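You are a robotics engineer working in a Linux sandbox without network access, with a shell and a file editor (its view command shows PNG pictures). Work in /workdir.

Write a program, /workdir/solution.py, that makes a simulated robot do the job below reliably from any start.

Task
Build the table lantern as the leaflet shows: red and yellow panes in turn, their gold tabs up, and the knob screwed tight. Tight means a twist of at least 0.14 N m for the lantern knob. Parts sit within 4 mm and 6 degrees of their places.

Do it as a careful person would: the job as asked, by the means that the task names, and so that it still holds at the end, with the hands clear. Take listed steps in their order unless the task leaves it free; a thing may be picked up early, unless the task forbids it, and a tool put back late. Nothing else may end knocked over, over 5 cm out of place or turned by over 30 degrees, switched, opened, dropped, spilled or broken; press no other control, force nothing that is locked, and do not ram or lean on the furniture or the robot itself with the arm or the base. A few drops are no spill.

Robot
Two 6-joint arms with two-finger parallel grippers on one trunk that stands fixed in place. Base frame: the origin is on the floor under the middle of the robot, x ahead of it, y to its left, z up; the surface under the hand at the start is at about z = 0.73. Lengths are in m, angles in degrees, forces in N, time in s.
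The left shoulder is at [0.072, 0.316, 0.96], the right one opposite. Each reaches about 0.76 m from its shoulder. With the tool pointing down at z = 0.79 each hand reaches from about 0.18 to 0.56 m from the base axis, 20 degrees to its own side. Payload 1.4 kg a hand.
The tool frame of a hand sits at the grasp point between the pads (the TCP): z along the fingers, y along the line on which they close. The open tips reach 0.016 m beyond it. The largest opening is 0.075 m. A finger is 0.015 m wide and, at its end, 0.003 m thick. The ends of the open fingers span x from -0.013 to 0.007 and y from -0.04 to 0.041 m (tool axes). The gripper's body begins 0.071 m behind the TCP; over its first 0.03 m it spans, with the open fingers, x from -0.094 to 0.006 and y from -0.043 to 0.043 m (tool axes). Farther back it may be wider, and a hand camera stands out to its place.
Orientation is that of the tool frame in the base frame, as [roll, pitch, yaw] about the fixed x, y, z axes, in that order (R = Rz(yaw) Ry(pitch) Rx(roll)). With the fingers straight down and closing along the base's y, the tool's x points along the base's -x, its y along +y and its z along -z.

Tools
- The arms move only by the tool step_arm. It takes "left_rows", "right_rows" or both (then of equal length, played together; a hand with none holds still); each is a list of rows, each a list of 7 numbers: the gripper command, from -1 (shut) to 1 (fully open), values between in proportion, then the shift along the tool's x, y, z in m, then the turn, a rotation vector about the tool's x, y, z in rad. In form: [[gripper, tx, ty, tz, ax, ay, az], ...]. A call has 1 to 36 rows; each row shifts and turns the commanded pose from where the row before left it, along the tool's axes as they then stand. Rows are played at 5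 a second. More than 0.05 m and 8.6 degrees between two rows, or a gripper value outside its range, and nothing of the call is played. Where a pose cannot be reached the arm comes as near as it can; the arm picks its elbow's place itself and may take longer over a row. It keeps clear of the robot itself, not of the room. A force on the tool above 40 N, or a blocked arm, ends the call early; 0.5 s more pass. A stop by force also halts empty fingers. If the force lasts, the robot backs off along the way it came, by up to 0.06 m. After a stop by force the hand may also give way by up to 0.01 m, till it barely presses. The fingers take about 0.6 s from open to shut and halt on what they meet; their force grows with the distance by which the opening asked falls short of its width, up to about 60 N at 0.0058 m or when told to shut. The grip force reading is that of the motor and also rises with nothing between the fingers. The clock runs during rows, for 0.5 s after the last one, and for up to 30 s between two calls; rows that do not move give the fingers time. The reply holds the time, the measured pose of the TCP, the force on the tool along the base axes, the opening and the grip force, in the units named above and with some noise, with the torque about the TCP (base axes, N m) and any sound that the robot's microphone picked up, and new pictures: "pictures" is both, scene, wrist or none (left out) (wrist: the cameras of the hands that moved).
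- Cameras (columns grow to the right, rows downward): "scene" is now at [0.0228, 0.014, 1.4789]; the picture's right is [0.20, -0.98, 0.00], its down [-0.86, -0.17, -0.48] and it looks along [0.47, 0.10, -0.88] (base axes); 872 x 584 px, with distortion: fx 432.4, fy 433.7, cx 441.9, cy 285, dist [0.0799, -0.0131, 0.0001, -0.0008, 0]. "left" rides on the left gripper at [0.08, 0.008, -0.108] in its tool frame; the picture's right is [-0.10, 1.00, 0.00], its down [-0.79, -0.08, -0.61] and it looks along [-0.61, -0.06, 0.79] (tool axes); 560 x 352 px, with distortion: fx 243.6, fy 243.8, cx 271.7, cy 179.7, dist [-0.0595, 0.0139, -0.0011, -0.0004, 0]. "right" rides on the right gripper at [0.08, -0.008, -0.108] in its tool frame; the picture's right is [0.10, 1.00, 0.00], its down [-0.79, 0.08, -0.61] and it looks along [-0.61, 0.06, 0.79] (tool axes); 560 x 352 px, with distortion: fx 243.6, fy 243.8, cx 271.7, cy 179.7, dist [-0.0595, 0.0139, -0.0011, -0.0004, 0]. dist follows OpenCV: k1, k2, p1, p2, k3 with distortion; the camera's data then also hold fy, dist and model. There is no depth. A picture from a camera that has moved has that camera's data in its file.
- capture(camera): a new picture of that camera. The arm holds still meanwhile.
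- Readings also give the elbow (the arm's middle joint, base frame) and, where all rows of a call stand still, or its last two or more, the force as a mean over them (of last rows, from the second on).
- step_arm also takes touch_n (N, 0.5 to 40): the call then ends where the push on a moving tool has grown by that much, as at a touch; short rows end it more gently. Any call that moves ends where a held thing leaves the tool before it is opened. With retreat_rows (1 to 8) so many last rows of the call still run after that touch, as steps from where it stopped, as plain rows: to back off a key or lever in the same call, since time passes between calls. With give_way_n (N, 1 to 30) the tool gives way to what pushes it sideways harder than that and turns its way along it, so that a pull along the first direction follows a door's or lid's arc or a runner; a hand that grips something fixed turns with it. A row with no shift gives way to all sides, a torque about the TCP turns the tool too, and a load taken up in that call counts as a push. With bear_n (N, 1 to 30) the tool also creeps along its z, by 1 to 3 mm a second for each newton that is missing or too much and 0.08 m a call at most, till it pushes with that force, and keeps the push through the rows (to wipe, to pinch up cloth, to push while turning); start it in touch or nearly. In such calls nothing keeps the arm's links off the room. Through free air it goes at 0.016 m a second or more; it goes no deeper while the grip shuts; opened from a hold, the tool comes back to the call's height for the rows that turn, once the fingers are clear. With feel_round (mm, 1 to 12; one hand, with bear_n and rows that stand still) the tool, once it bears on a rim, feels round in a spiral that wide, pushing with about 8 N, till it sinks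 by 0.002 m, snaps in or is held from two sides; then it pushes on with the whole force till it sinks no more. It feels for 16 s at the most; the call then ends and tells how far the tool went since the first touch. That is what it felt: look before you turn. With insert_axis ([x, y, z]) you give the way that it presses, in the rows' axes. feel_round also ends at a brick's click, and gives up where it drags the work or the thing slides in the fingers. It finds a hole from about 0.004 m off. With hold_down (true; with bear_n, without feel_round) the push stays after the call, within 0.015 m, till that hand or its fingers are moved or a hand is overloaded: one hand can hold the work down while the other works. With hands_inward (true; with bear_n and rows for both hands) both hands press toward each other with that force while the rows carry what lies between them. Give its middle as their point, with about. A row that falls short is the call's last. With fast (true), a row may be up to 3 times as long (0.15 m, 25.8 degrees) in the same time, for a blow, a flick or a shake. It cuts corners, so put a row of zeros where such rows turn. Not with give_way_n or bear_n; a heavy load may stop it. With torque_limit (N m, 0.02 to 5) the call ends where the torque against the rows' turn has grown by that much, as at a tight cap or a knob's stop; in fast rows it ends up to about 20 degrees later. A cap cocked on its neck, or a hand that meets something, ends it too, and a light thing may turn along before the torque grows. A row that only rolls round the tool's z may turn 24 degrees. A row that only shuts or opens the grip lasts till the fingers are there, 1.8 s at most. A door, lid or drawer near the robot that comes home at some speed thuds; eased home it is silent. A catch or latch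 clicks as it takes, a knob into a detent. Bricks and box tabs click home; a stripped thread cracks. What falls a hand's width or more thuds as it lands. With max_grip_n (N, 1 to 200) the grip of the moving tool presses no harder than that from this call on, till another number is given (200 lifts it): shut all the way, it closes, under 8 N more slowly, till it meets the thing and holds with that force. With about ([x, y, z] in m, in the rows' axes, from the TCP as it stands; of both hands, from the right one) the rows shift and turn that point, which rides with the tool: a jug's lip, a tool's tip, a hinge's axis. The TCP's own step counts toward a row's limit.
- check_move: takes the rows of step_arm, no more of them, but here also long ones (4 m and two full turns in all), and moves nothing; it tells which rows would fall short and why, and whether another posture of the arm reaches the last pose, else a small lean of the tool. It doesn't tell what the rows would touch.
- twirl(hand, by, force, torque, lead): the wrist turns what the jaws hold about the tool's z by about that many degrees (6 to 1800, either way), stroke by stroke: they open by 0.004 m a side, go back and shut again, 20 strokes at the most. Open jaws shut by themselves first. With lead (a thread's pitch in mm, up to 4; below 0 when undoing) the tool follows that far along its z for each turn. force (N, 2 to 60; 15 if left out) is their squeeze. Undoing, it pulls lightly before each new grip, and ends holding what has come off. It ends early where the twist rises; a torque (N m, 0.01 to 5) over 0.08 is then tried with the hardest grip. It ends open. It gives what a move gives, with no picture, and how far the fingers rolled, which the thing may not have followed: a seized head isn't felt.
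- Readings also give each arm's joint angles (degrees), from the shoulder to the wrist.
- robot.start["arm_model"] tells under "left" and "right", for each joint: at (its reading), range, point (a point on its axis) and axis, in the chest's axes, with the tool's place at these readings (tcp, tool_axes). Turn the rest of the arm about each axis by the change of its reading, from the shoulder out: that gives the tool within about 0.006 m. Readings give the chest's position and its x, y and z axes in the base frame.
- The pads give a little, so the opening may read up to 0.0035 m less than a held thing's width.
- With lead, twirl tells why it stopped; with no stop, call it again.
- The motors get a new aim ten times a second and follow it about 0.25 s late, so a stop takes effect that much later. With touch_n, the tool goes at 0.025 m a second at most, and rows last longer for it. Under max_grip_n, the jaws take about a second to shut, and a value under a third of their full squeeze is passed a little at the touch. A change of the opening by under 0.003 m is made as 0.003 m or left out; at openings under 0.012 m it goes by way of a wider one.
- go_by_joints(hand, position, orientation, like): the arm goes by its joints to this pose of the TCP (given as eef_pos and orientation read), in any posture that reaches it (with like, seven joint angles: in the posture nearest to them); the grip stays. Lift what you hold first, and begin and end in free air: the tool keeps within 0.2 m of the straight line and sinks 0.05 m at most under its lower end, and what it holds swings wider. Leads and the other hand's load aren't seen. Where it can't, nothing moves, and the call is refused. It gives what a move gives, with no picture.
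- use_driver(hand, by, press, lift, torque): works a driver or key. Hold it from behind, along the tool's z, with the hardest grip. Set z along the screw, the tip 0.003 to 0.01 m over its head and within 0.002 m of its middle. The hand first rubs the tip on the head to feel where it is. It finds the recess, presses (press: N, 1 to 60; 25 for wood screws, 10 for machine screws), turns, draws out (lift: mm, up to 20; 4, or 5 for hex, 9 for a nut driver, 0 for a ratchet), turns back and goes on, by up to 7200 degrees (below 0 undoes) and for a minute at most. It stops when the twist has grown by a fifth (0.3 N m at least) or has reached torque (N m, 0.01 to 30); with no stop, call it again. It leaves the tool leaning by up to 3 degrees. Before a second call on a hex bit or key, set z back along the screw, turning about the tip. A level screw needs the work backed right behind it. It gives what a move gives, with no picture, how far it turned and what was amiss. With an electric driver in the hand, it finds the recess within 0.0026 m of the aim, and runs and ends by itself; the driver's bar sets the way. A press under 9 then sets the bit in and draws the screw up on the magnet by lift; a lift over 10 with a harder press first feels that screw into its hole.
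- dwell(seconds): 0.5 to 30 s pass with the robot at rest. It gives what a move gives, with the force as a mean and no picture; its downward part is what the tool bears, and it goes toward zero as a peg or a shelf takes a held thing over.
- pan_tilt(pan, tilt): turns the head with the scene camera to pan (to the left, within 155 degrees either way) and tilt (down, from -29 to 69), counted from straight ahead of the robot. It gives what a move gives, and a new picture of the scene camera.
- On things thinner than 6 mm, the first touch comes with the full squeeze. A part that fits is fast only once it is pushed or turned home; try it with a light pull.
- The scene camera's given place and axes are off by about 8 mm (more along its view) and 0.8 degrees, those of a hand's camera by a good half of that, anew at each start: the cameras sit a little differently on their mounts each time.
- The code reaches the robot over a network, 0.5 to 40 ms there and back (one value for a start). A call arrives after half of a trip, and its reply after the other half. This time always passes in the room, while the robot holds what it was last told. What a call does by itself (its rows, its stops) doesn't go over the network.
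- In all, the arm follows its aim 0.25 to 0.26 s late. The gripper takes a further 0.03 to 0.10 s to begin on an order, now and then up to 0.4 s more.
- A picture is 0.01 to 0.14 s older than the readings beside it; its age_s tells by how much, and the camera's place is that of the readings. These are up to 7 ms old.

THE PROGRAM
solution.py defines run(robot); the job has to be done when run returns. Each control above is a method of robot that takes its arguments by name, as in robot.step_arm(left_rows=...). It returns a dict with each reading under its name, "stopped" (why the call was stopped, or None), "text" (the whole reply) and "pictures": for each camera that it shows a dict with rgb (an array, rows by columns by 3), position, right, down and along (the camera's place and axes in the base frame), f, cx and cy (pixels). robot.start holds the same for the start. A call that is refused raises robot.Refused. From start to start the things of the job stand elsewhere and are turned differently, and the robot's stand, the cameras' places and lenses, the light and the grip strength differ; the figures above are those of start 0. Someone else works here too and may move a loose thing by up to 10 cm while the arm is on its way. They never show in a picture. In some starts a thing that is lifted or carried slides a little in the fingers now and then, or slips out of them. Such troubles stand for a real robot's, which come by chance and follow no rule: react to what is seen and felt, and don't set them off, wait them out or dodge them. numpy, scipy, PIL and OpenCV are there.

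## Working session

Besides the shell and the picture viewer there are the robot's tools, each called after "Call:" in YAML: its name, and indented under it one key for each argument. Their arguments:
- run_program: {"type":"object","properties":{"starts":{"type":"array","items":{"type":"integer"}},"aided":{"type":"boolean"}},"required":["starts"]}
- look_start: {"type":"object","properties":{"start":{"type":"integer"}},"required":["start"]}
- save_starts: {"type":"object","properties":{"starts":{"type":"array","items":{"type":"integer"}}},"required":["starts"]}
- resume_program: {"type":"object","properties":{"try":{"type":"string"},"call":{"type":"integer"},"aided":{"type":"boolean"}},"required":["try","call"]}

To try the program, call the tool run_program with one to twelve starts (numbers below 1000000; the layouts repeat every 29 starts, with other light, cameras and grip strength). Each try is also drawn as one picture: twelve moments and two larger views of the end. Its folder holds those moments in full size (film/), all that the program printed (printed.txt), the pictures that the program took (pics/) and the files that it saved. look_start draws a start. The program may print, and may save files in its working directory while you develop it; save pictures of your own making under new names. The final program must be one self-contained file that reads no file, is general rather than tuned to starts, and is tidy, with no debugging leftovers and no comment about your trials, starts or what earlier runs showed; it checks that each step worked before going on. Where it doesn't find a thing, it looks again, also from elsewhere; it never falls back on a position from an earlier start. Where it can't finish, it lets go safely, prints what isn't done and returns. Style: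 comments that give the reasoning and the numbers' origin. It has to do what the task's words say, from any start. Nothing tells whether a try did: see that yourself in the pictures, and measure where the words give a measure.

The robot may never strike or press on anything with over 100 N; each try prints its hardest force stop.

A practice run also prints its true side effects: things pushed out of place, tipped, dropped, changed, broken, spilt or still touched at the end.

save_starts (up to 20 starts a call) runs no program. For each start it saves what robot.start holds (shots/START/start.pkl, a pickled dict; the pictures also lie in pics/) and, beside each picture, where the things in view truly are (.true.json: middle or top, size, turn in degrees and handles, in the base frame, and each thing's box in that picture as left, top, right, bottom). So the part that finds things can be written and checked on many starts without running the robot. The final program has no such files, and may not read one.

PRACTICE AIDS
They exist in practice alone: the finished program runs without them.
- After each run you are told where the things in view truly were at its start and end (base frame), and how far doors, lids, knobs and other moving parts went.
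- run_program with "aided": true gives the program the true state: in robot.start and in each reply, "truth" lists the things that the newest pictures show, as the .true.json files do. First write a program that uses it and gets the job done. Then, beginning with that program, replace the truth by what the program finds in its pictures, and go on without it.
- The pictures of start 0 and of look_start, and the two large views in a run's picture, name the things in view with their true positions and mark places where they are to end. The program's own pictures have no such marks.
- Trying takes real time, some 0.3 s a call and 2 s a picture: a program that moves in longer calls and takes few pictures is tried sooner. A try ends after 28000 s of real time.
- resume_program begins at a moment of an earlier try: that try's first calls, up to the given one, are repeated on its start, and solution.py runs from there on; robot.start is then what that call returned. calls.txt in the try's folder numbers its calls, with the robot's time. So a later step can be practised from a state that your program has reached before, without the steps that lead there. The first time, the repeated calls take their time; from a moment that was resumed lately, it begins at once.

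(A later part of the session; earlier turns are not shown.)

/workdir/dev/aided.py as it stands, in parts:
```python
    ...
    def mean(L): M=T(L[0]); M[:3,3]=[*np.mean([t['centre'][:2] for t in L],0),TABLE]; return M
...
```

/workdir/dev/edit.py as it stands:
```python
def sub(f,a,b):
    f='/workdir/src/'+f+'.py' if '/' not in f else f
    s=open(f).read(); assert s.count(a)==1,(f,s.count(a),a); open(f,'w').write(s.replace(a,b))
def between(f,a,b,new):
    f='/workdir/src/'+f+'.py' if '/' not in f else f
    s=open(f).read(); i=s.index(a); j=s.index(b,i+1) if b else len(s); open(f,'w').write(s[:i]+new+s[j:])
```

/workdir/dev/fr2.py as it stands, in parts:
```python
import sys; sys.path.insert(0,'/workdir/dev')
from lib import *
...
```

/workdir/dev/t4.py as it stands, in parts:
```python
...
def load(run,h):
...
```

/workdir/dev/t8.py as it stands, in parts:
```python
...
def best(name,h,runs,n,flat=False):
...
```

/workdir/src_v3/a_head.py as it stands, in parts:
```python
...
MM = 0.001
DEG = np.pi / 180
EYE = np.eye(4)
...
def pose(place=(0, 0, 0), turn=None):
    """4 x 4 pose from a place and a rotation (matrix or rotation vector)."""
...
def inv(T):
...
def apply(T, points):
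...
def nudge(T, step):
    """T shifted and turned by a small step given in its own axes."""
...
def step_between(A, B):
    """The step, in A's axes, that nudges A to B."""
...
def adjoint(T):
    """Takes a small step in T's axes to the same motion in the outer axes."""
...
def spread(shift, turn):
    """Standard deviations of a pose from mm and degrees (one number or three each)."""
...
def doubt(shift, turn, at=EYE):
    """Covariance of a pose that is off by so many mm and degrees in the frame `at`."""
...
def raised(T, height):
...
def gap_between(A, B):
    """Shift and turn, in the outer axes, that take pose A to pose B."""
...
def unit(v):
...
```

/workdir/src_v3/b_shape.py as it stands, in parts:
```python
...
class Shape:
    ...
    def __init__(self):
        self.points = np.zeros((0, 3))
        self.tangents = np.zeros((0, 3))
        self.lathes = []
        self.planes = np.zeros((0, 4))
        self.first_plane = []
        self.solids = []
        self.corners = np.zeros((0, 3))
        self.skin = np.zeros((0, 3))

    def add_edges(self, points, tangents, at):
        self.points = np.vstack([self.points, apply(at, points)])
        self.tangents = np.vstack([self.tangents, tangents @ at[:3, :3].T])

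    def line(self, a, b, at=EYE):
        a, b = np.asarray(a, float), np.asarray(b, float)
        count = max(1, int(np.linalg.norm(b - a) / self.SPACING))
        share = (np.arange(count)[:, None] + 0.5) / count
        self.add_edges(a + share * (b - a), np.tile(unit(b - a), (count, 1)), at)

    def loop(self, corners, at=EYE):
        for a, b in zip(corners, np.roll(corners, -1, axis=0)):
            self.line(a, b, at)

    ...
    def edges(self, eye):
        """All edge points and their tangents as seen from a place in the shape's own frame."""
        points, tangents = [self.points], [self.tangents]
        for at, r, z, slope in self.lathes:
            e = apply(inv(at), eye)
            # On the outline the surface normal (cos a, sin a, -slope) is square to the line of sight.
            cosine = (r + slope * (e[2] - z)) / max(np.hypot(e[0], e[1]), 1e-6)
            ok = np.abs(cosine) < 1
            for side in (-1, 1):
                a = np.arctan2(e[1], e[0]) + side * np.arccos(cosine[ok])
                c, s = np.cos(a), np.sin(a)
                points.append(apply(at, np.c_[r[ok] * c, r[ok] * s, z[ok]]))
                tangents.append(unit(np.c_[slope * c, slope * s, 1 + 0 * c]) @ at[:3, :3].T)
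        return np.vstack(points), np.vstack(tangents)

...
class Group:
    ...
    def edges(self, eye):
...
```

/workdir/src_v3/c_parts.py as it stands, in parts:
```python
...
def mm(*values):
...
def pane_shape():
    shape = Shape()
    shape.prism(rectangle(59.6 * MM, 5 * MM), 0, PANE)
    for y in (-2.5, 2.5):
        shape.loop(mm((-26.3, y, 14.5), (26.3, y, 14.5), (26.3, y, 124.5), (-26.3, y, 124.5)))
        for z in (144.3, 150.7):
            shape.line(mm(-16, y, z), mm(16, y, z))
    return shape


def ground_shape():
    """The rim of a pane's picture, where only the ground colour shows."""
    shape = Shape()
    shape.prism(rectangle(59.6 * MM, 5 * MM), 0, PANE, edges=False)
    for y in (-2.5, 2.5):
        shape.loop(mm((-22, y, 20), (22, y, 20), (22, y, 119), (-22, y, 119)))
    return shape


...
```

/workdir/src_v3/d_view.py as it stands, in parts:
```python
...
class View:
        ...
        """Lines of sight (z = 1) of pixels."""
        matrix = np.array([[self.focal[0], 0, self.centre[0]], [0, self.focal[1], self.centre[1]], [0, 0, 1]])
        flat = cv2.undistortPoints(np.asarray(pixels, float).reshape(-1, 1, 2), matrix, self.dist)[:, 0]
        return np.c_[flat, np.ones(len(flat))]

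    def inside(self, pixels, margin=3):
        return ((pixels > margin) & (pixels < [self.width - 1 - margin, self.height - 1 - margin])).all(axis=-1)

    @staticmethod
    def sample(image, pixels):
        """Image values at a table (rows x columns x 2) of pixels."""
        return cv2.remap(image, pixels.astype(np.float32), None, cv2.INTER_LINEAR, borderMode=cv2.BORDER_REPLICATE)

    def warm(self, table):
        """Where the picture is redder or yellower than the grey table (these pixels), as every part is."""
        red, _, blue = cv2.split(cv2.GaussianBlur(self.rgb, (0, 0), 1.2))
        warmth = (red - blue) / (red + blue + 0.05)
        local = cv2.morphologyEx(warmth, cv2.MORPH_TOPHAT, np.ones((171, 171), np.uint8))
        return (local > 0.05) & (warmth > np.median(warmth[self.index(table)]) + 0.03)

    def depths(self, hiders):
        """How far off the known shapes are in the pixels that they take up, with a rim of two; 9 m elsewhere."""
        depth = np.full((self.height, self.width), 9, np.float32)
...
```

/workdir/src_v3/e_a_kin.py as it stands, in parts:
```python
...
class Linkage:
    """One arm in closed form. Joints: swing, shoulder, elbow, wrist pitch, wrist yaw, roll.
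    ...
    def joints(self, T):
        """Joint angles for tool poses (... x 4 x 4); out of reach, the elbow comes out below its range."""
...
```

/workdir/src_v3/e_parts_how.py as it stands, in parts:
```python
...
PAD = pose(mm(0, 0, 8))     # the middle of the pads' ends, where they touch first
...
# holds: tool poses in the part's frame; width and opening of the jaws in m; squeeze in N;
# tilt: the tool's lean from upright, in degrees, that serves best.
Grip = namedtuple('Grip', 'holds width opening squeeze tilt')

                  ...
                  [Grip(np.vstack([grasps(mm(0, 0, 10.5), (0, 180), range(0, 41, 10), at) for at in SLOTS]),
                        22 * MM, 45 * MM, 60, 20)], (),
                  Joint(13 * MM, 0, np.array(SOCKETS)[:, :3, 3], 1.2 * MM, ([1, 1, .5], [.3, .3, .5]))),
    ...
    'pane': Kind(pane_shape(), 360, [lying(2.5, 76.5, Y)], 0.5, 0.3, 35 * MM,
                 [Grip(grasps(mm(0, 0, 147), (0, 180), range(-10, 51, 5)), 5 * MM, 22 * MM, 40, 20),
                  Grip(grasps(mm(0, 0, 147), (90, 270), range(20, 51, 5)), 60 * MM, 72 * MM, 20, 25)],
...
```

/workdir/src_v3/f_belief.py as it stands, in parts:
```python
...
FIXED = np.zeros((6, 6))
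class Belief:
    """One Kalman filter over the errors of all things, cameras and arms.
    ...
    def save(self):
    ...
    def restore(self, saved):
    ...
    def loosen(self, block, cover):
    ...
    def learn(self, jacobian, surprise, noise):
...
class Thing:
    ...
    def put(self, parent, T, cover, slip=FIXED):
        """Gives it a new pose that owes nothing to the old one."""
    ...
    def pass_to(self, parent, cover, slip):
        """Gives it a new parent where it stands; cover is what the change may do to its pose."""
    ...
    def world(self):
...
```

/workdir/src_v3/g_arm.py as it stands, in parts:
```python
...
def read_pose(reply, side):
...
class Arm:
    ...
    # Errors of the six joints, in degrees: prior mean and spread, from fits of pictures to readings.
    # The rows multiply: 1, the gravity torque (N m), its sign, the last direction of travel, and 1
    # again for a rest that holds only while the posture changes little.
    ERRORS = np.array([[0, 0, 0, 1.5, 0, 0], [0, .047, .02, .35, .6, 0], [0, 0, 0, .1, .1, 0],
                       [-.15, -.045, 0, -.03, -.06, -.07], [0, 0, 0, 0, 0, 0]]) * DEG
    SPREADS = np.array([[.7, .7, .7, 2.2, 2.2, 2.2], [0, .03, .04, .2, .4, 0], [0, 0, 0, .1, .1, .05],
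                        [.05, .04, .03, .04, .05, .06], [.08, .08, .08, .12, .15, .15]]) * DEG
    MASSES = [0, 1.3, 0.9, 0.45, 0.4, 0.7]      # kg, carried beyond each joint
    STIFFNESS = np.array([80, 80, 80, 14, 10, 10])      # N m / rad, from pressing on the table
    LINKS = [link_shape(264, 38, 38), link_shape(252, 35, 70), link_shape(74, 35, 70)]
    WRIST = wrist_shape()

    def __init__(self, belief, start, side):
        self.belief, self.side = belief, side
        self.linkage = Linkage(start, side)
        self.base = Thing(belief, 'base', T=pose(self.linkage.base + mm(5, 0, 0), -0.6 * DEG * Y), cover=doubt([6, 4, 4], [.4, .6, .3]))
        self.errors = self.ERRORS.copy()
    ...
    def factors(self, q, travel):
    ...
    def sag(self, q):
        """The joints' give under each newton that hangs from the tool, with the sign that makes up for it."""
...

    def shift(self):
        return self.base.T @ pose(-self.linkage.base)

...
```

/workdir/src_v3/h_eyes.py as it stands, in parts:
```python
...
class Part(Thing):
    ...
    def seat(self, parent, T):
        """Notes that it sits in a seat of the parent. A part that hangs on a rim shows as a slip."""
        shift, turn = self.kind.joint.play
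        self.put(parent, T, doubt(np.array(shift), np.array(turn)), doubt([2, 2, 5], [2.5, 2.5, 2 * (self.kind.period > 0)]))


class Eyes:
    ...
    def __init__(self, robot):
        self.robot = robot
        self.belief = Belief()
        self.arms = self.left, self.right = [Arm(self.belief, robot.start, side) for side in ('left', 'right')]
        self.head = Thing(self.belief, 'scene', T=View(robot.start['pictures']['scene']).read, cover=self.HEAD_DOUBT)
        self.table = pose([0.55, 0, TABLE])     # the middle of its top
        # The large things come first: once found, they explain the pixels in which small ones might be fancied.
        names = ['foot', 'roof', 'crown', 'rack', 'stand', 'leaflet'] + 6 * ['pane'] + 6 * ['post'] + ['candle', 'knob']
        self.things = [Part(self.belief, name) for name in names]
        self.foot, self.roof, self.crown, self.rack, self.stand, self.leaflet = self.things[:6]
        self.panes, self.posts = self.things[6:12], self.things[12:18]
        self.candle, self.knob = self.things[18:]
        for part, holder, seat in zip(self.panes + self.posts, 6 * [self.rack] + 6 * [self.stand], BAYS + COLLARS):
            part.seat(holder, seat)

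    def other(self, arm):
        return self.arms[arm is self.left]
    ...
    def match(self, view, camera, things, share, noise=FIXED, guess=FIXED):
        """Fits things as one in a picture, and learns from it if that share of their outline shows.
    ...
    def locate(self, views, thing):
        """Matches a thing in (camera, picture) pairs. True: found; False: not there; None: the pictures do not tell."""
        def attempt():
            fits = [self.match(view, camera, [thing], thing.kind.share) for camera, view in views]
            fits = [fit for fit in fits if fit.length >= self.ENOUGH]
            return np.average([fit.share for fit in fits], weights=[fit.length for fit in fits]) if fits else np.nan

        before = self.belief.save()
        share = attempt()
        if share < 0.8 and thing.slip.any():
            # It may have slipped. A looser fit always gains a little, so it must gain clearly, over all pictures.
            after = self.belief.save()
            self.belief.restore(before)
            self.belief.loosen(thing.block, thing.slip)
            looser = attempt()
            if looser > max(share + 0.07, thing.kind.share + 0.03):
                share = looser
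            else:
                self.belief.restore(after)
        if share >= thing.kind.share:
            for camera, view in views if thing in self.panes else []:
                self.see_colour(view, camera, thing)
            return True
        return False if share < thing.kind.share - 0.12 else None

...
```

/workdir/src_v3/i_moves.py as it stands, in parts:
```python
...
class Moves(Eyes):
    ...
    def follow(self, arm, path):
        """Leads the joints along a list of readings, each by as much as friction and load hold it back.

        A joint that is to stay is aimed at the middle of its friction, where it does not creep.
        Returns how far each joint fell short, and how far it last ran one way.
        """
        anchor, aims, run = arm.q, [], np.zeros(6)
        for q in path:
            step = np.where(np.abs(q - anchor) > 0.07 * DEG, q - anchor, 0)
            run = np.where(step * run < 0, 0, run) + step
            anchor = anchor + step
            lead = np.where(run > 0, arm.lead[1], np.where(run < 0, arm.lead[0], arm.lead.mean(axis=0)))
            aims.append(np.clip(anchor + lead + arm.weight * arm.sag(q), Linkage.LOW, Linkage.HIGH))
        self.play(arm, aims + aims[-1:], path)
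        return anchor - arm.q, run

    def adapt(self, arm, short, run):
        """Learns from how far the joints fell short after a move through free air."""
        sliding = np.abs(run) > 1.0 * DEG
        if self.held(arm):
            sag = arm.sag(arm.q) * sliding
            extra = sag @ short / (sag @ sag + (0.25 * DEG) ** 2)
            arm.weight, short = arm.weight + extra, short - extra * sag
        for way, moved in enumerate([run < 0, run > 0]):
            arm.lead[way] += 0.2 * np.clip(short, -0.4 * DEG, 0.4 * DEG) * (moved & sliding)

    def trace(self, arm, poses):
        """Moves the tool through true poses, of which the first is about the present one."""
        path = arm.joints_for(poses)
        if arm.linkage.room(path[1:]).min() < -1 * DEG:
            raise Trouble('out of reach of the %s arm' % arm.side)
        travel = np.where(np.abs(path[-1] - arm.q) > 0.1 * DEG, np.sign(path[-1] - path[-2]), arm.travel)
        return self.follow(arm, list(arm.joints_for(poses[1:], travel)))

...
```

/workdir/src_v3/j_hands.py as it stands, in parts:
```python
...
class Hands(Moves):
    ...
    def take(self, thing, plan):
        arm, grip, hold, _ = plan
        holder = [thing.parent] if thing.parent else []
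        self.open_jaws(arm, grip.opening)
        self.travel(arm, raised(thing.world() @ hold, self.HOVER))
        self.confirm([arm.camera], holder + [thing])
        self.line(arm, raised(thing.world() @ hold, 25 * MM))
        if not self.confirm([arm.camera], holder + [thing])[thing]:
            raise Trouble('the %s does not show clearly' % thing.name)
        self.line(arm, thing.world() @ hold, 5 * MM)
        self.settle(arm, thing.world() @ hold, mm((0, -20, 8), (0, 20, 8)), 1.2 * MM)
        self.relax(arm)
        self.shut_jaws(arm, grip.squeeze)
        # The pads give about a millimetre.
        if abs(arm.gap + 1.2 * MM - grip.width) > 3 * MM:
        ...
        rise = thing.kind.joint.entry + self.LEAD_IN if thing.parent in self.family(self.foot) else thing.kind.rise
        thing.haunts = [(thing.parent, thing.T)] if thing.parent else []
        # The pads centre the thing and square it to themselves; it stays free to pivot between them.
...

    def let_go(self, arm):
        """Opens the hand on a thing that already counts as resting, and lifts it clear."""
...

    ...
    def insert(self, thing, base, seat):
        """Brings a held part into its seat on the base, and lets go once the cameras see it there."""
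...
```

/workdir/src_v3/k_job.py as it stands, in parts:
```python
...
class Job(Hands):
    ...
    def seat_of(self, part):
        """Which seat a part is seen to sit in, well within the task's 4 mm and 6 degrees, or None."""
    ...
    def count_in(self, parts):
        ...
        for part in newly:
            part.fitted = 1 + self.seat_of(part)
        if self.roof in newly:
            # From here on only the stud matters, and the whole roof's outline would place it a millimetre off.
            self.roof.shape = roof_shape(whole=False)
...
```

```bash
cd /workdir/dev; cat > /tmp/ed1.py <<'E'
import sys; sys.path.insert(0,'/workdir/dev')
from edit import *
# ---- markings on faces
sub('b_shape','''        self.tangents = np.zeros((0, 3))
''','''        self.tangents = np.zeros((0, 3))
        self.faces = np.zeros((0, 3))       # for a marking, the normal of the face that it is on
''')
sub('b_shape','''    def add_edges(self, points, tangents, at):
        self.points = np.vstack([self.points, apply(at, points)])
        self.tangents = np.vstack([self.tangents, tangents @ at[:3, :3].T])

    def line(self, a, b, at=EYE):''','''    def add_edges(self, points, tangents, at, face=0 * Z):
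        self.points = np.vstack([self.points, apply(at, points)])
        self.tangents = np.vstack([self.tangents, tangents @ at[:3, :3].T])
        self.faces = np.vstack([self.faces, np.tile(at[:3, :3] @ face, (len(points), 1))])

    def line(self, a, b, at=EYE, face=0 * Z):''')
sub('b_shape','np.tile(unit(b - a), (count, 1)), at)','np.tile(unit(b - a), (count, 1)), at, face)')
sub('b_shape','''    def loop(self, corners, at=EYE):
        for a, b in zip(corners, np.roll(corners, -1, axis=0)):
            self.line(a, b, at)''','''    def loop(self, corners, at=EYE, face=0 * Z):
        for a, b in zip(corners, np.roll(corners, -1, axis=0)):
            self.line(a, b, at, face)''')
sub('b_shape','''        points, tangents = [self.points], [self.tangents]
''','''        # At a grazing view, markings crowd so that they would be mistaken for the face's own edges.
        plain = (unit(eye - self.points) * self.faces).sum(axis=1) >= 0.3 * np.linalg.norm(self.faces, axis=1)
        points, tangents = [self.points[plain]], [self.tangents[plain]]
''')
sub('c_parts','''(-26.3, y, 124.5)))
        for z in (144.3, 150.7):
            shape.line(mm(-16, y, z), mm(16, y, z))''','''(-26.3, y, 124.5)), face=np.sign(y) * Y)
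        for z in (144.3, 150.7):
            shape.line(mm(-16, y, z), mm(16, y, z), face=np.sign(y) * Y)''')
sub('c_parts','''(22, y, 119), (-22, y, 119)))''','''(22, y, 119), (-22, y, 119)), face=np.sign(y) * Y)''')

# ---- grips
sub('e_parts_how','''# tilt: the tool's lean from upright, in degrees, that serves best.
Grip = namedtuple('Grip', 'holds width opening squeeze tilt')''','''# tilt: the tool's lean from upright, in degrees, that serves best; flat: the pads lie on flat faces.
Grip = namedtuple('Grip', 'holds width opening squeeze tilt flat', defaults=[False])''')
sub('e_parts_how','22 * MM, 45 * MM, 60, 20)]','22 * MM, 45 * MM, 60, 20, True)]')
sub('e_parts_how','5 * MM, 22 * MM, 40, 20),','5 * MM, 22 * MM, 40, 20, True),')
between('j_hands',"        thing.haunts = [(thing.parent, thing.T)] if thing.parent else []","    def let_go",'''        self.grasped(thing, plan)
        self.line(arm, raised(arm.world(), rise), 4 * MM)

    def grasped(self, thing, plan):
        """Notes that a thing is in the hand. The pads centre it and square it to themselves, but it may pivot between them."""
        arm, grip, hold, _ = plan
        thing.haunts = [(thing.parent, thing.T)] if thing.parent else []
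        arm.holding, arm.span, arm.weight = grip, arm.gap, thing.kind.weight
        # This frame has y across the pads and z along the thing.
        jaws = pose(apply(hold, PAD[:3, 3]), np.c_[np.cross(hold[:3, 1], Z), hold[:3, 1], Z])
        thing.pass_to(arm, doubt([.5, 4, .5], [4, 1.5, 4 if grip.flat else 1], jaws), doubt([3, 0, 3], [0, 7, 2 * (not grip.flat)], jaws))
        set_by_pads = [1, 3, 5][:2 + grip.flat]
        jacobian = np.zeros((len(set_by_pads), Belief.SIZE))
        jacobian[:, thing.block] = adjoint(inv(jaws))[set_by_pads]
        self.belief.learn(jacobian, -jacobian[:, thing.block] @ step_between(inv(hold), thing.T),
                          np.diag(spread(0.3, [.5, 0, .4])[set_by_pads] ** 2))

''')

# ---- seats and slips
sub('h_eyes','''        shift, turn = self.kind.joint.play
        self.put(parent, T, doubt(np.array(shift), np.array(turn)), doubt([2, 2, 5], [2.5, 2.5, 2 * (self.kind.period > 0)]))
''','''        shift, turn = ([1, .5, .3], [1.3, .3, .5]) if parent.name == 'rack' else self.kind.joint.play
        self.put(parent, T, doubt(shift, turn), doubt([2, 2, 5], [2.5, 2.5, 2 * (self.kind.period > 0)]))
''')
sub('h_eyes','''            part.seat(holder, seat)
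''','''            part.seat(holder, seat)
            part.slip = FIXED
''')
between('h_eyes',"        def attempt():","        if share >= thing.kind.share:",'''        def attempt():
            fits = [self.match(view, camera, [thing], thing.kind.share) for camera, view in views]
            fits = [fit for fit in fits if fit.length >= self.ENOUGH]
            matched = sum(fit.share * fit.length for fit in fits)
            return matched / sum(fit.length for fit in fits) if fits else np.nan, matched

        before = self.belief.save()
        share, matched = attempt()
        if share < 0.8 and thing.slip.any():
            # It may have slipped. A looser fit always gains a little, so it must gain clearly, and not by hiding.
            after = self.belief.save()
            self.belief.restore(before)
            self.belief.loosen(thing.block, thing.slip)
            looser, more = attempt()
            if looser > max(share + 0.07, thing.kind.share + 0.03) and more > 1.05 * matched:
                share = looser
            else:
                self.belief.restore(after)
''')
sub('k_job','''            part.fitted = 1 + self.seat_of(part)
''','''            part.fitted = 1 + self.seat_of(part)
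            part.slip = doubt([2, 2, 0], [0, 0, 2])     # the lantern's top sways on its posts
''')

# ---- friction
sub('g_arm','STIFFNESS = np.array([80, 80, 80, 14, 10, 10])','STIFFNESS = np.array([80, 100, 100, 13, 10, 10])')
sub('g_arm','''    def shift(self):''','''    def friction(self, q):
        """Each joint's friction against its usual one: the shoulder's grows with the torque on it, some 5.5 N m."""
        torque = abs(self.factors(q, self.travel)[1, 1]) + self.weight * abs(self.sag(q)[1]) * self.STIFFNESS[1]
        return np.array([1, (1.1 + torque) / 6.6, 1, 1, 1, 1])

    def shift(self):''')
sub('i_moves','''            aims.append(np.clip(anchor + lead + arm.weight''','''            aims.append(np.clip(anchor + lead * arm.friction(q) + arm.weight''')
between('i_moves',"    def adapt(self","    def trace",'''    @staticmethod
    def adapt(arm, short, run):
        """Learns from how far the joints fell short after a move through free air."""
        for way, moved in enumerate([run < -1 * DEG, run > 1 * DEG]):
            arm.lead[way] += 0.2 * np.clip(short, -0.4 * DEG, 0.4 * DEG) * moved

''')
E
python3 /tmp/ed1.py; cat /tmp/rg1.txt /tmp/rg2.txt; ls ../runs/027*/ev.pkl; cat fr2.py | head -50; python3 fr4.py
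```

```text
../runs/027_start2/ev.pkl
import sys; sys.path.insert(0,'/workdir/dev')
from lib import *
import re
def series(run,side):
    log=pickle.load(open('/workdir/runs/%s/log.pkl'%run,'rb')); st=log[0][2]; B=Belief(); arm=Arm(B,st,side); L=arm.linkage
    txt=open('/workdir/runs/%s/dev.txt'%run).read().split('\n'); held={}; sinks=set(); cur=None; n0=0
    ev=[]
    for l in txt:
        m=re.match(r'\[(\d+) \d+s\]\s+(.*)',l)
        if not m: continue
        n=int(m[1]); b=m[2]
        if b.startswith('> take'): nm=b.split()[2].rstrip('0123456789'); sd=b.split('(')[1].split()[0]
        if b.startswith('shut') and 'nm' in dir(): ev.append((n,sd,nm))
        if b.startswith('> let_go'): ev.append((n,b.split()[2],None))
        if b.startswith('> sink') or b.startswith('> put_down'): n0=n
        if b.startswith('< sink') or b.startswith('> let_go'): sinks|=set(range(n0+1,n+4 if 'let_go' in b else n+1))
    C=read_pose(st,side); q0=L.joints(C); qc=q0.copy(); out=[]
    for name,kw,r in log[1:]:
        if name=='go_by_joints' and kw['hand']==side:
            C=pose(kw['position'],Rotation.from_euler('xyz',kw['orientation'],degrees=True).as_matrix()); qc=L.joints(C); q0=L.joints(read_pose(r,side))
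        if name=='step_arm' and side+'_rows' in kw:
            qs=[qc]
            for row in kw[side+'_rows']: C=nudge(C,np.array(row[1:])); qs.append(L.joints(C))
            qc=qs[-1]; q=L.joints(read_pose(r,side)); n=r['_n']
            h=[e[2] for e in ev if e[0]<n and e[1]==side]; h=h[-1] if h else None
            tau=arm.factors(q,np.zeros(6))[1]
            out.append(dict(n=n,qc=qc,q=q,q0=q0,dc=qs[-1]-qs[0],last=qs[-1]-qs[max(0,len(qs)-5)],rows=len(qs)-1,held=h,contact=n in sinks,tau=tau,sag=arm.sag(q),F=r[side+'_contact_force'],t=r['time_s']))
            q0=q
    return out
if __name__=='__main__':
  for run in sys.argv[1:]:
    for side in('left','right'):
        S=[s for s in series(run,side) if not s['contact'] and s['held'] in(None,'post','pane')]
        E=np.array([s['qc']-s['q'] for s in S])/DEG; D=np.array([s['q']-s['q0'] for s in S])/DEG; La=np.array([s['last'] for s in S])
        print(run,side,len(S),end=' ')
        for j in range(6):
            p=(D[:,j]>0.5)&(La[:,j]>0); n=(D[:,j]<-0.5)&(La[:,j]<0)
            print('| %.2f±%.2f %.2f±%.2f'%(E[n,j].mean(),E[n,j].std(),E[p,j].mean(),E[p,j].std()),end=' ')
        print()
j 0 303 tau 0.0±0.0 base 0.223/0.32 +fr|tau| 0.223/0.32 +v 0.238/0.30 +tau 0.238/0.30 +armtau 0.238/0.30
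    bias [-0.01  0.   -0.05 -0.02 -0.1  -0.02 -0.45  0.  ] fric [0.14 0.21 0.21 0.19 0.26 0.16 0.16 0.2 ] load,f|t|,v,small,tau [ 0.    0.    0.01 -0.17  0.  ] armtau [0. 0. 0. 0. 0. 0. 0. 0.]
j 1 497 tau 7.2±2.9 base 0.336/0.44 +fr|tau| 0.296/0.39 +v 0.296/0.39 +tau 0.282/0.37 +armtau 0.284/0.37
    bias [-0.02  0.1   0.12  0.09 -0.12  0.19 -0.21  0.11] fric [0.15 0.04 0.08 0.1  0.14 0.11 0.04 0.17] load,f|t|,v,small,tau [ 0.8   0.09  0.01 -0.03 -0.03] armtau [ 0.01 -0.    0.   -0.   -0.01  0.01 -0.02 -0.04]
j 2 518 tau 5.2±0.4 base 0.406/0.57 +fr|tau| 0.404/0.57 +v 0.361/0.53 +tau 0.361/0.53 +armtau 0.341/0.55
    bias [0.09 0.26 0.3  0.2  0.26 0.19 0.2  0.34] fric [0.42 0.32 0.42 0.39 0.45 0.48 0.39 0.23] load,f|t|,v,small,tau [ 0.76  0.02  0.01 -0.64 -0.06] armtau [-0.58 -0.09  0.32  0.07 -0.51  0.14 -0.75  0.11]
j 3 578 tau 0.6±0.2 base 0.397/0.46 +fr|tau| 0.396/0.46 +v 0.372/0.43 +tau 0.356/0.43 +armtau 0.329/0.42
    bias [ 0.38  0.01 -0.16 -0.11  0.24 -0.01  0.45 -0.01] fric [0.4  0.36 0.36 0.31 0.41 0.27 0.35 0.29] load,f|t|,v,small,tau [ 1.06  0.12  0.02 -0.61 -0.08] armtau [-0.59  0.    0.37 -0.11 -0.29 -0.37  1.12 -0.5 ]
j 4 353 tau 0.0±0.1 base 0.208/0.26 +fr|tau| 0.203/0.25 +v 0.205/0.24 +tau 0.205/0.24 +armtau 0.200/0.24
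    bias [ 0.02 -0.08 -0.01  0.03 -0.03 -0.09 -0.19  0.15] fric [0.36 0.2  0.35 0.07 0.27 0.17 0.26 0.27] load,f|t|,v,small,tau [ 1.42  0.72  0.02 -0.05  0.02] armtau [ 0.05  0.67 -0.   -0.73  0.39  0.7  -1.64  0.56]
j 5 345 tau 0.0±0.0 base 0.172/0.31 +fr|tau| 0.172/0.31 +v 0.165/0.30 +tau 0.164/0.30 +armtau 0.163/0.30
    bias [ 0.01 -0.08 -0.06 -0.09 -0.04 -0.11 -0.31  0.07] fric [0.31 0.27 0.37 0.13 0.41 0.23 0.18 0.32] load,f|t|,v,small,tau [ 0.17  0.14  0.02 -0.02 -0.93] armtau [ 0.37 -0.09 -0.05  0.01 -0.07 -0.11 -1.15  0.17]
```

```bash
cd /workdir/dev; export OMP_NUM_THREADS=1; cat > /tmp/dr.py <<'E'
import sys; sys.path.insert(0,'/workdir/dev')
from lib import *
def series(run,side,rs,rr,f32=False):
    log=pickle.load(open('/workdir/runs/%s/log.pkl'%run,'rb')); st=log[0][2]; L=Linkage(st,side)
    C=read_pose(st,side); q0=L.joints(C); qc=q0.copy(); out=[]; rows=0
    for name,kw,r in log[1:]:
        if name=='go_by_joints' and kw['hand']==side:
            C=pose(kw['position'],Rotation.from_euler('xyz',kw['orientation'],degrees=True).as_matrix()); qc=L.joints(C); q0=L.joints(read_pose(r,side)); rows=0
        if name=='step_arm' and side+'_rows' in kw:
            Cs=[C]
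            for row in kw[side+'_rows']:
                C=nudge(C,np.r_[np.round(row[1:4],rs),np.round(row[4:],rr)]); Cs.append(C); rows+=1
            qc=L.joints(C); q=L.joints(read_pose(r,side)); last=qc-L.joints(Cs[max(0,len(Cs)-5)])
            out.append((r['_n'],rows,(qc-q)/DEG,(q-q0)/DEG,last/DEG,gap_between(read_pose(r,side),C)/spread(1,1))); q0=q
    return out
for run,side in (('027_start27','left'),('027_start2','left'),('027_start8','left')):
  for rs,rr in ((9,9),(4,4),(4,3),(3,3),(5,4),(3,2),(4,2)):
    S=series(run,side,rs,rr); E=np.array([s[2] for s in S]); D=np.array([s[3] for s in S]); La=np.array([s[4] for s in S]); o=[]
    for j in range(6):
        p=(D[:,j]>3)&(La[:,j]>.3); n=(D[:,j]<-3)&(La[:,j]<-.3); o.append(np.r_[E[p,j]-E[p,j].mean(),E[n,j]-E[n,j].mean()].std())
    print(run,rs,rr,np.round(o,2))
S=series('027_start27','left',9,9)
for n,rows,e,d,la,g in S:
    if np.abs(d).max()>15: print(n,rows,e.round(1),np.sign(la).astype(int))
E
python3 /tmp/dr.py
```

```text
027_start27 9 9 [0.48 0.51 0.71 0.57 0.37 0.57]
027_start27 4 4 [0.28 0.4  0.41 0.41 0.27 0.28]
027_start27 4 3 [0.77 0.87 0.72 0.53 0.79 0.8 ]
027_start27 3 3 [ 5.34  8.68 16.42  8.06  3.27  5.97]
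027_start27 5 4 [0.5  0.51 0.72 0.58 0.37 0.59]
027_start27 3 2 [10.64 13.1  11.63  6.71 12.48  8.38]
027_start27 4 2 [6.27 6.51 4.94 5.24 9.4  3.85]
027_start2 9 9 [0.23 0.27 0.36 0.34 0.13 0.24]
027_start2 4 4 [0.23 0.27 0.3  0.3  0.17 0.28]
027_start2 4 3 [0.25 0.27 0.44 0.43 0.2  0.41]
027_start2 3 3 [1.08 1.1  3.39 2.33 0.47 1.03]
027_start2 5 4 [0.23 0.27 0.38 0.35 0.14 0.24]
027_start2 3 2 [2.69 2.84 8.32 7.32 6.21 3.19]
027_start2 4 2 [ 3.12  2.63 10.17  8.51  6.42  3.21]
027_start8 9 9 [0.24 0.42 0.34 0.39 0.14 0.35]
027_start8 4 4 [0.18 0.28 0.29 0.32 0.14 0.18]
027_start8 4 3 [0.54 0.73 1.06 0.76 0.71 0.67]
027_start8 3 3 [1.3  2.16 4.02 1.86 0.31 2.47]
027_start8 5 4 [0.27 0.47 0.41 0.36 0.19 0.41]
027_start8 3 2 [ 2.36  6.8  10.36  9.48  9.18  6.45]
027_start8 4 2 [ 3.57  6.5  11.35 10.14  9.34  5.24]
5 23 [ 0.2 -0.3  0.7 -0.4 -0.2 -0.2] [-1 -1  1 -1  1 -1]
7 50 [-0.2  0.7 -0.6 -0.5  0.4  0.4] [-1  1 -1 -1  1  1]
9 78 [ 0.3 -0.5 -0.5 -0.2 -0.5 -0.4] [ 1 -1 -1  1 -1 -1]
11 93 [-0.7 -0.2  0.4  0.5 -0.  -0.6] [ 1 -1  1  1  1  1]
21 131 [-0.3  0.6 -0.1 -0.9  0.2  0.3] [-1  1 -1 -1  1 -1]
30 180 [-0.1  0.1  0.8 -0.8  0.4  0.5] [-1  1  1 -1  1 -1]
55 251 [ 0.3  0.5  0.5 -0.5 -0.4  0.4] [ 1  1  1 -1  1  1]
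63 316 [-0.5  0.5  0.7 -0.6  0.1  0.2] [-1  1  1 -1  1  1]
89 389 [ 0.5 -0.6  0.5  0.3 -0.5 -0.4] [ 1 -1  1  1 -1 -1]
97 437 [-0.3  0.3 -0.  -0.8  0.5  0.5] [-1  1 -1 -1  1  1]
122 501 [ 0.2 -0.7  0.3 -0.2 -0.4 -0.6] [ 1 -1  1 -1 -1 -1]
130 563 [-0.3  0.4 -0.1 -0.   0.1  0.2] [ 1  1  1 -1 -1 -1]
155 628 [-0.4 -0.7  0.5 -0.3 -0.8 -1. ] [ 1 -1  1 -1 -1 -1]
163 665 [-0.6 -0.  -0.4 -0.2 -0.3 -0.4] [-1  1 -1 -1  1 -1]
189 732 [-0.1 -0.4  0.9  0.1 -0.4  0. ] [ 1  1  1 -1 -1  1]
198 799 [-0.8 -0.1  0.7 -0.5 -0.1 -0.4] [ 1  1  1 -1  1  1]
239 897 [-0.3 -0.3  0.2  0.7 -0.6 -0.7] [-1  1  1 -1 -1 -1]
248 960 [-0.4 -0.4  0.3  0.1  0.1 -0.2] [ 1  1  1 -1 -1 -1]
274 1029 [-0.6  0.6  0.7 -0.8  0.1 -0.7] [-1  1  1 -1 -1 -1]
285 1096 [-0.6 -0.5  0.5 -0.4 -0.  -0.3] [-1  1  1 -1 -1 -1]
311 1168 [ 0.2 -0.6 -0.2  0.9 -0.6 -0.6] [ 1  1 -1  1 -1 -1]
312 1175 [ 0.2 -1.7  0.8  0.1 -0.5  0.1] [ 1 -1  1 -1 -1  1]
321 1240 [-1.   0.2 -0.9  0.2 -0.   0.2] [-1  1 -1 -1  1  1]
353 1353 [ 0.1 -0.4  0.2  0.6 -0.4 -0.6] [ 1  1 -1  1 -1 -1]
362 1419 [-0.7  0.2 -1.3  0.4  0.4  0.3] [-1  1 -1 -1  1  1]
392 1519 [ 0.2 -0.2 -1.   0.6  0.7  0.2] [ 1  1 -1 -1  1  1]
401 1579 [-1.1 -0.9 -0.2  0.3 -0.9 -1. ] [-1 -1  1 -1 -1 -1]
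438 1694 [ 0.  -0.  -0.8  1.1  0.7  0.2] [ 1  1 -1  1  1  1]
446 1746 [-0.8 -1.5  0.1  0.3 -0.8 -0.7] [-1 -1  1 -1 -1 -1]
521 1926 [ 0.1 -1.3  1.9 -0.3  0.5  0.4] [ 1  1 -1  1  1  1]
530 1984 [-1.2 -1.2 -0.3  0.3  0.1 -0.5] [-1 -1  1 -1 -1  1]
557 2071 [ 0.5  0.1 -0.5  0.3 -0.2 -0.3] [ 1  1 -1 -1 -1 -1]
568 2134 [-1.3 -1.4  0.1 -0.2 -1.2 -0.1] [-1 -1  1 -1 -1  1]
596 2238 [ 0.6 -1.5 -0.2  2.3 -0.5 -0.2] [ 1 -1  1  1 -1 -1]
607 2258 [-2.4  1.1 -1.3  2.3 -1.7 -3.2] [-1  1  1 -1 -1 -1]
643 20 [ 0.5 -0.1 -0.2  0.1  0.5  0.3] [ 1 -1 -1  1  1  1]
651 46 [-0.4  0.5 -0.8  0.3 -0.5 -0.4] [-1  1 -1 -1 -1 -1]
661 97 [ 0.3 -1.3 -0.4 -0.5  0.8  0.5] [ 1 -1  1 -1  1 -1]
668 23 [ 0.2 -0.   0.3  2.6  0.1 -0.3] [ 1 -1  1  1 -1 -1]
672 47 [-0.1  0.2 -1.4 -0.6  0.3  0.6] [-1  1 -1 -1  1  1]
```

```bash
cd /workdir/dev; export OMP_NUM_THREADS=1; grep -c "def grasped" ../src/j_hands.py; ls ../runs/027*/ev.pkl; sed -i 's/C=nudge(C,np.array(row\[1:\]))/C=nudge(C,np.round(row[1:],4))/' fr2.py; cat fr3.py | head -20
```

```text
1
../runs/027_start0/ev.pkl
../runs/027_start2/ev.pkl
../runs/027_start27/ev.pkl
../runs/027_start8/ev.pkl
import sys; sys.path.insert(0,'/workdir/dev')
from fr2 import *
np.set_printoptions(precision=2)
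runs=sys.argv[1:]
D=[]
for i,run in enumerate(runs):
  for k,side in enumerate(('left','right')):
    for s in series(run,side):
        if not s['contact']: s['arm']=2*i+k; D.append(s)
pickle.dump(D,open('/tmp/fr.pkl','wb'))
```

```bash
cd /workdir/dev; export OMP_NUM_THREADS=1; python3 fr3.py 027_start0 027_start2 027_start27 027_start8; python3 fr4.py
```

```text
j 0 306 tau 0.0±0.0 base 0.158/0.20 +fr|tau| 0.158/0.20 +v 0.167/0.19 +tau 0.167/0.19 +armtau 0.167/0.19
    bias [-0.   -0.03  0.    0.02 -0.02 -0.03 -0.04  0.02] fric [0.08 0.19 0.19 0.18 0.22 0.15 0.18 0.14] load,f|t|,v,small,tau [ 0.    0.    0.01 -0.05  0.  ] armtau [0. 0. 0. 0. 0. 0. 0. 0.]
j 1 490 tau 7.2±2.9 base 0.234/0.30 +fr|tau| 0.205/0.24 +v 0.207/0.24 +tau 0.194/0.23 +armtau 0.191/0.23
    bias [ 0.06  0.13  0.07  0.05 -0.01  0.17  0.01  0.1 ] fric [0.18 0.09 0.13 0.14 0.14 0.22 0.16 0.13] load,f|t|,v,small,tau [ 1.11  0.07  0.01  0.04 -0.02] armtau [-0.01 -0.   -0.01 -0.02 -0.01 -0.01 -0.01 -0.02]
j 2 505 tau 5.2±0.4 base 0.296/0.35 +fr|tau| 0.295/0.35 +v 0.294/0.34 +tau 0.291/0.34 +armtau 0.275/0.33
    bias [ 0.06 -0.07  0.01  0.09  0.13  0.06  0.21  0.03] fric [0.15 0.23 0.24 0.12 0.21 0.03 0.14 0.26] load,f|t|,v,small,tau [ 0.56  0.07  0.01 -0.37 -0.04] armtau [-0.46 -0.01  0.26  0.08 -0.15  0.1  -0.36  0.06]
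j 3 566 tau 0.6±0.2 base 0.329/0.35 +fr|tau| 0.329/0.35 +v 0.298/0.33 +tau 0.301/0.33 +armtau 0.297/0.32
    bias [-0.    0.04 -0.07 -0.23 -0.1  -0.07 -0.2  -0.03] fric [0.32 0.33 0.35 0.23 0.38 0.32 0.33 0.25] load,f|t|,v,small,tau [ 0.99  0.11  0.02 -0.37  0.11] armtau [ 0.05 -0.04  0.14 -0.05  0.49 -0.48  0.29 -0.21]
j 4 337 tau 0.0±0.1 base 0.183/0.22 +fr|tau| 0.164/0.21 +v 0.169/0.20 +tau 0.170/0.20 +armtau 0.163/0.20
    bias [ 0.03 -0.04 -0.    0.06 -0.01  0.12  0.01 -0.01] fric [0.35 0.24 0.34 0.09 0.3  0.25 0.25 0.18] load,f|t|,v,small,tau [ 0.89  0.84  0.02 -0.03 -0.16] armtau [ 0.09  0.51 -0.41 -0.79 -0.97  0.64  0.27  0.56]
j 5 344 tau 0.0±0.0 base 0.158/0.23 +fr|tau| 0.157/0.23 +v 0.139/0.22 +tau 0.138/0.22 +armtau 0.137/0.22
    bias [ 0.04 -0.1   0.01 -0.05  0.03  0.07  0.04 -0.06] fric [0.3  0.27 0.38 0.14 0.33 0.34 0.41 0.24] load,f|t|,v,small,tau [-0.94  0.14  0.02 -0.04 -0.07] armtau [ 0.01 -0.09 -0.05  0.03 -0.02  0.29 -0.09 -0.15]
```

```bash
cd /workdir/dev; export OMP_NUM_THREADS=1; cat > /tmp/t.py <<'E'
import pickle,numpy as np
np.set_printoptions(precision=2,suppress=True,linewidth=200); DEG=np.pi/180
D=pickle.load(open('/tmp/fr.pkl','rb'))
D=[s for s in D if s['held'] in(None,'post','pane','candle')]
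for j in (0,1,2,3):
    e=np.array([s['qc'][j]-s['q'][j] for s in D])/DEG; dq=np.array([s['q'][j]-s['q0'][j] for s in D])/DEG; last=np.array([s['last'][j] for s in D])/DEG; rows=np.array([s['rows'] for s in D]); dc=np.array([s['dc'][j] for s in D])/DEG
    e0=e-dc+dq   # error before the move
    print('joint',j)
    for lo,hi in ((0,.07),(.07,.2),(.2,.4),(.4,.8),(.8,1.5),(1.5,4),(4,12),(12,200)):
        o=[]
        for sg in(1,-1):
            m=(sg*dq>=lo)&(sg*dq<hi)&(sg*last>0.02)
            o.append('n%3d e %5.2f±%.2f (dc %5.2f)'%(m.sum(),e[m].mean(),e[m].std(),np.median(dc[m])) if m.sum()>2 else '-')
        print('  ',lo,hi,*o,sep=' | ')
E
python3 /tmp/t.py
```

```text
joint 0
   | 0 | 0.07 | n 68 e  0.08±0.13 (dc  0.11) | n 37 e -0.02±0.12 (dc -0.09)
   | 0.07 | 0.2 | n 67 e  0.11±0.18 (dc  0.14) | n 49 e -0.09±0.20 (dc -0.21)
   | 0.2 | 0.4 | n 31 e  0.13±0.14 (dc  0.42) | n 25 e -0.19±0.19 (dc -0.54)
   | 0.4 | 0.8 | n 15 e  0.20±0.12 (dc  0.44) | n 15 e -0.20±0.09 (dc -0.78)
   | 0.8 | 1.5 | n  7 e  0.25±0.14 (dc  1.27) | n  3 e -0.29±0.21 (dc -1.55)
   | 1.5 | 4 | n  6 e  0.31±0.08 (dc  2.17) | n  4 e -0.23±0.04 (dc -2.04)
   | 4 | 12 | - | n 11 e -0.17±0.22 (dc -6.58)
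   | 12 | 200 | n 59 e  0.22±0.24 (dc 50.33) | n 63 e -0.24±0.23 (dc -50.06)
joint 1
   | 0 | 0.07 | n 34 e  0.18±0.52 (dc  0.18) | n 57 e -0.21±0.38 (dc -0.58)
   | 0.07 | 0.2 | n 22 e  0.42±0.31 (dc  0.84) | n 20 e -0.49±0.55 (dc -0.79)
   | 0.2 | 0.4 | n 28 e  0.55±0.24 (dc  0.23) | n 11 e -1.00±0.23 (dc -0.97)
   | 0.4 | 0.8 | n 34 e  0.49±0.28 (dc  0.54) | n 16 e -0.86±0.27 (dc -1.28)
   | 0.8 | 1.5 | n 43 e  0.60±0.24 (dc  1.54) | n 40 e -0.95±0.31 (dc -1.45)
   | 1.5 | 4 | n 77 e  0.62±0.28 (dc  2.73) | n 56 e -0.88±0.29 (dc -3.15)
   | 4 | 12 | n 34 e  0.56±0.21 (dc  7.00) | n 22 e -0.73±0.30 (dc -5.48)
   | 12 | 200 | n 51 e  0.65±0.28 (dc 42.15) | n 52 e -0.35±0.33 (dc -43.49)
joint 2
   | 0 | 0.07 | n 19 e  0.27±0.30 (dc  0.19) | n 52 e -0.23±0.26 (dc -0.45)
   | 0.07 | 0.2 | n 17 e  0.16±0.41 (dc  0.14) | n 31 e -0.17±0.19 (dc -0.23)
   | 0.2 | 0.4 | n 15 e  0.36±0.30 (dc  0.55) | n 14 e -0.41±0.33 (dc -0.72)
   | 0.4 | 0.8 | n 16 e  0.32±0.28 (dc  0.65) | n  9 e -0.34±0.38 (dc -0.77)
   | 0.8 | 1.5 | n 31 e  0.28±0.33 (dc  1.49) | n 13 e -0.53±0.41 (dc -1.76)
   | 1.5 | 4 | n 57 e  0.43±0.30 (dc  3.16) | n 35 e -0.72±0.47 (dc -4.83)
   | 4 | 12 | n 70 e  0.41±0.28 (dc  6.94) | n101 e -0.63±0.33 (dc -5.70)
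   | 12 | 200 | n 61 e  0.48±0.26 (dc 29.34) | n 43 e -0.58±0.49 (dc -26.39)
joint 3
   | 0 | 0.07 | n 30 e -0.12±0.23 (dc  0.37) | n 14 e -0.32±0.28 (dc -0.18)
   | 0.07 | 0.2 | n 29 e -0.09±0.28 (dc  0.42) | n 24 e -0.27±0.24 (dc -0.33)
   | 0.2 | 0.4 | n 21 e -0.16±0.26 (dc  0.50) | n 27 e -0.53±0.26 (dc -0.46)
   | 0.4 | 0.8 | n 22 e -0.11±0.32 (dc  0.64) | n 31 e -0.39±0.27 (dc -0.56)
   | 0.8 | 1.5 | n 10 e -0.06±0.33 (dc  1.26) | n 28 e -0.40±0.33 (dc -1.22)
   | 1.5 | 4 | n 38 e  0.24±0.36 (dc  3.70) | n 41 e -0.48±0.31 (dc -2.29)
   | 4 | 12 | n104 e  0.42±0.32 (dc  7.16) | n100 e -0.51±0.31 (dc -7.13)
   | 12 | 200 | n 40 e  0.38±0.29 (dc 26.12) | n 59 e -0.52±0.33 (dc -28.10)
```

```bash
cd /workdir/dev; export OMP_NUM_THREADS=1; cat > /tmp/t.py <<'E'
import pickle,numpy as np
np.set_printoptions(precision=2,suppress=True,linewidth=200); DEG=np.pi/180
D=pickle.load(open('/tmp/fr.pkl','rb'))
D=[s for s in D if s['held'] in(None,'post','pane','candle','crown') and s['rows']<=5]
W={None:0,'post':.3,'pane':.3,'candle':.6,'crown':.8}
B=np.array([-2.5,-1.5,-1.1,-.8,-.6,-.45,-.3,-.15,0,.15,.3,.45,.6,.8,1.1,1.5,2.5])
print(len(D),'ask  ',' '.join('%9.2f'%x for x in (B[1:]+B[:-1])/2))
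for j in range(6):
    ask=np.array([s['qc'][j]-s['q0'][j]-W[s['held']]*s['sag'][j] for s in D])/DEG; dq=np.array([s['q'][j]-s['q0'][j] for s in D])/DEG
    o=[]
    for lo,hi in zip(B,B[1:]):
        m=(ask>=lo)&(ask<hi); o.append('%5.2f±%02d '%(dq[m].mean(),100*dq[m].std()) if m.sum()>3 else '    -    ')
    print('j%d       '%j,' '.join(o))
E
python3 /tmp/t.py
```

```text
468 ask       -2.00     -1.30     -0.95     -0.70     -0.53     -0.38     -0.22     -0.07      0.07      0.22      0.38      0.53      0.70      0.95      1.30      2.00
j0            -         -         -     -0.42±21  -0.19±15  -0.14±10  -0.06±08  -0.01±06   0.02±08   0.10±07   0.12±09   0.29±12      -         -         -         -    
j1        -0.82±33  -0.40±20  -0.16±24  -0.07±07  -0.04±10  -0.04±09  -0.02±08  -0.01±05  -0.00±05   0.01±06   0.01±06   0.06±10   0.15±17   0.27±18   0.70±30   1.19±36 
j2        -1.35±39  -0.72±34  -0.39±25  -0.31±18  -0.10±16  -0.12±18  -0.06±11   0.01±11   0.03±09   0.04±14   0.07±12   0.22±19   0.27±24   0.41±33   0.63±47   1.39±37 
j3        -1.53±36  -0.96±36  -0.50±21  -0.36±20  -0.21±22  -0.05±14  -0.04±12  -0.02±13   0.08±13   0.12±18   0.25±22   0.28±27   0.50±32   0.55±26      -      1.81±48 
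j4            -         -     -0.51±19  -0.30±17  -0.23±14  -0.12±11  -0.09±06  -0.00±09   0.00±07   0.05±07   0.10±12   0.18±16   0.38±21   0.51±18   0.89±13      -    
j5            -         -     -0.27±16  -0.26±16  -0.19±14  -0.16±14  -0.06±15  -0.01±06   0.02±05   0.03±09   0.07±06   0.20±13   0.32±13   0.45±14      -         -    
```

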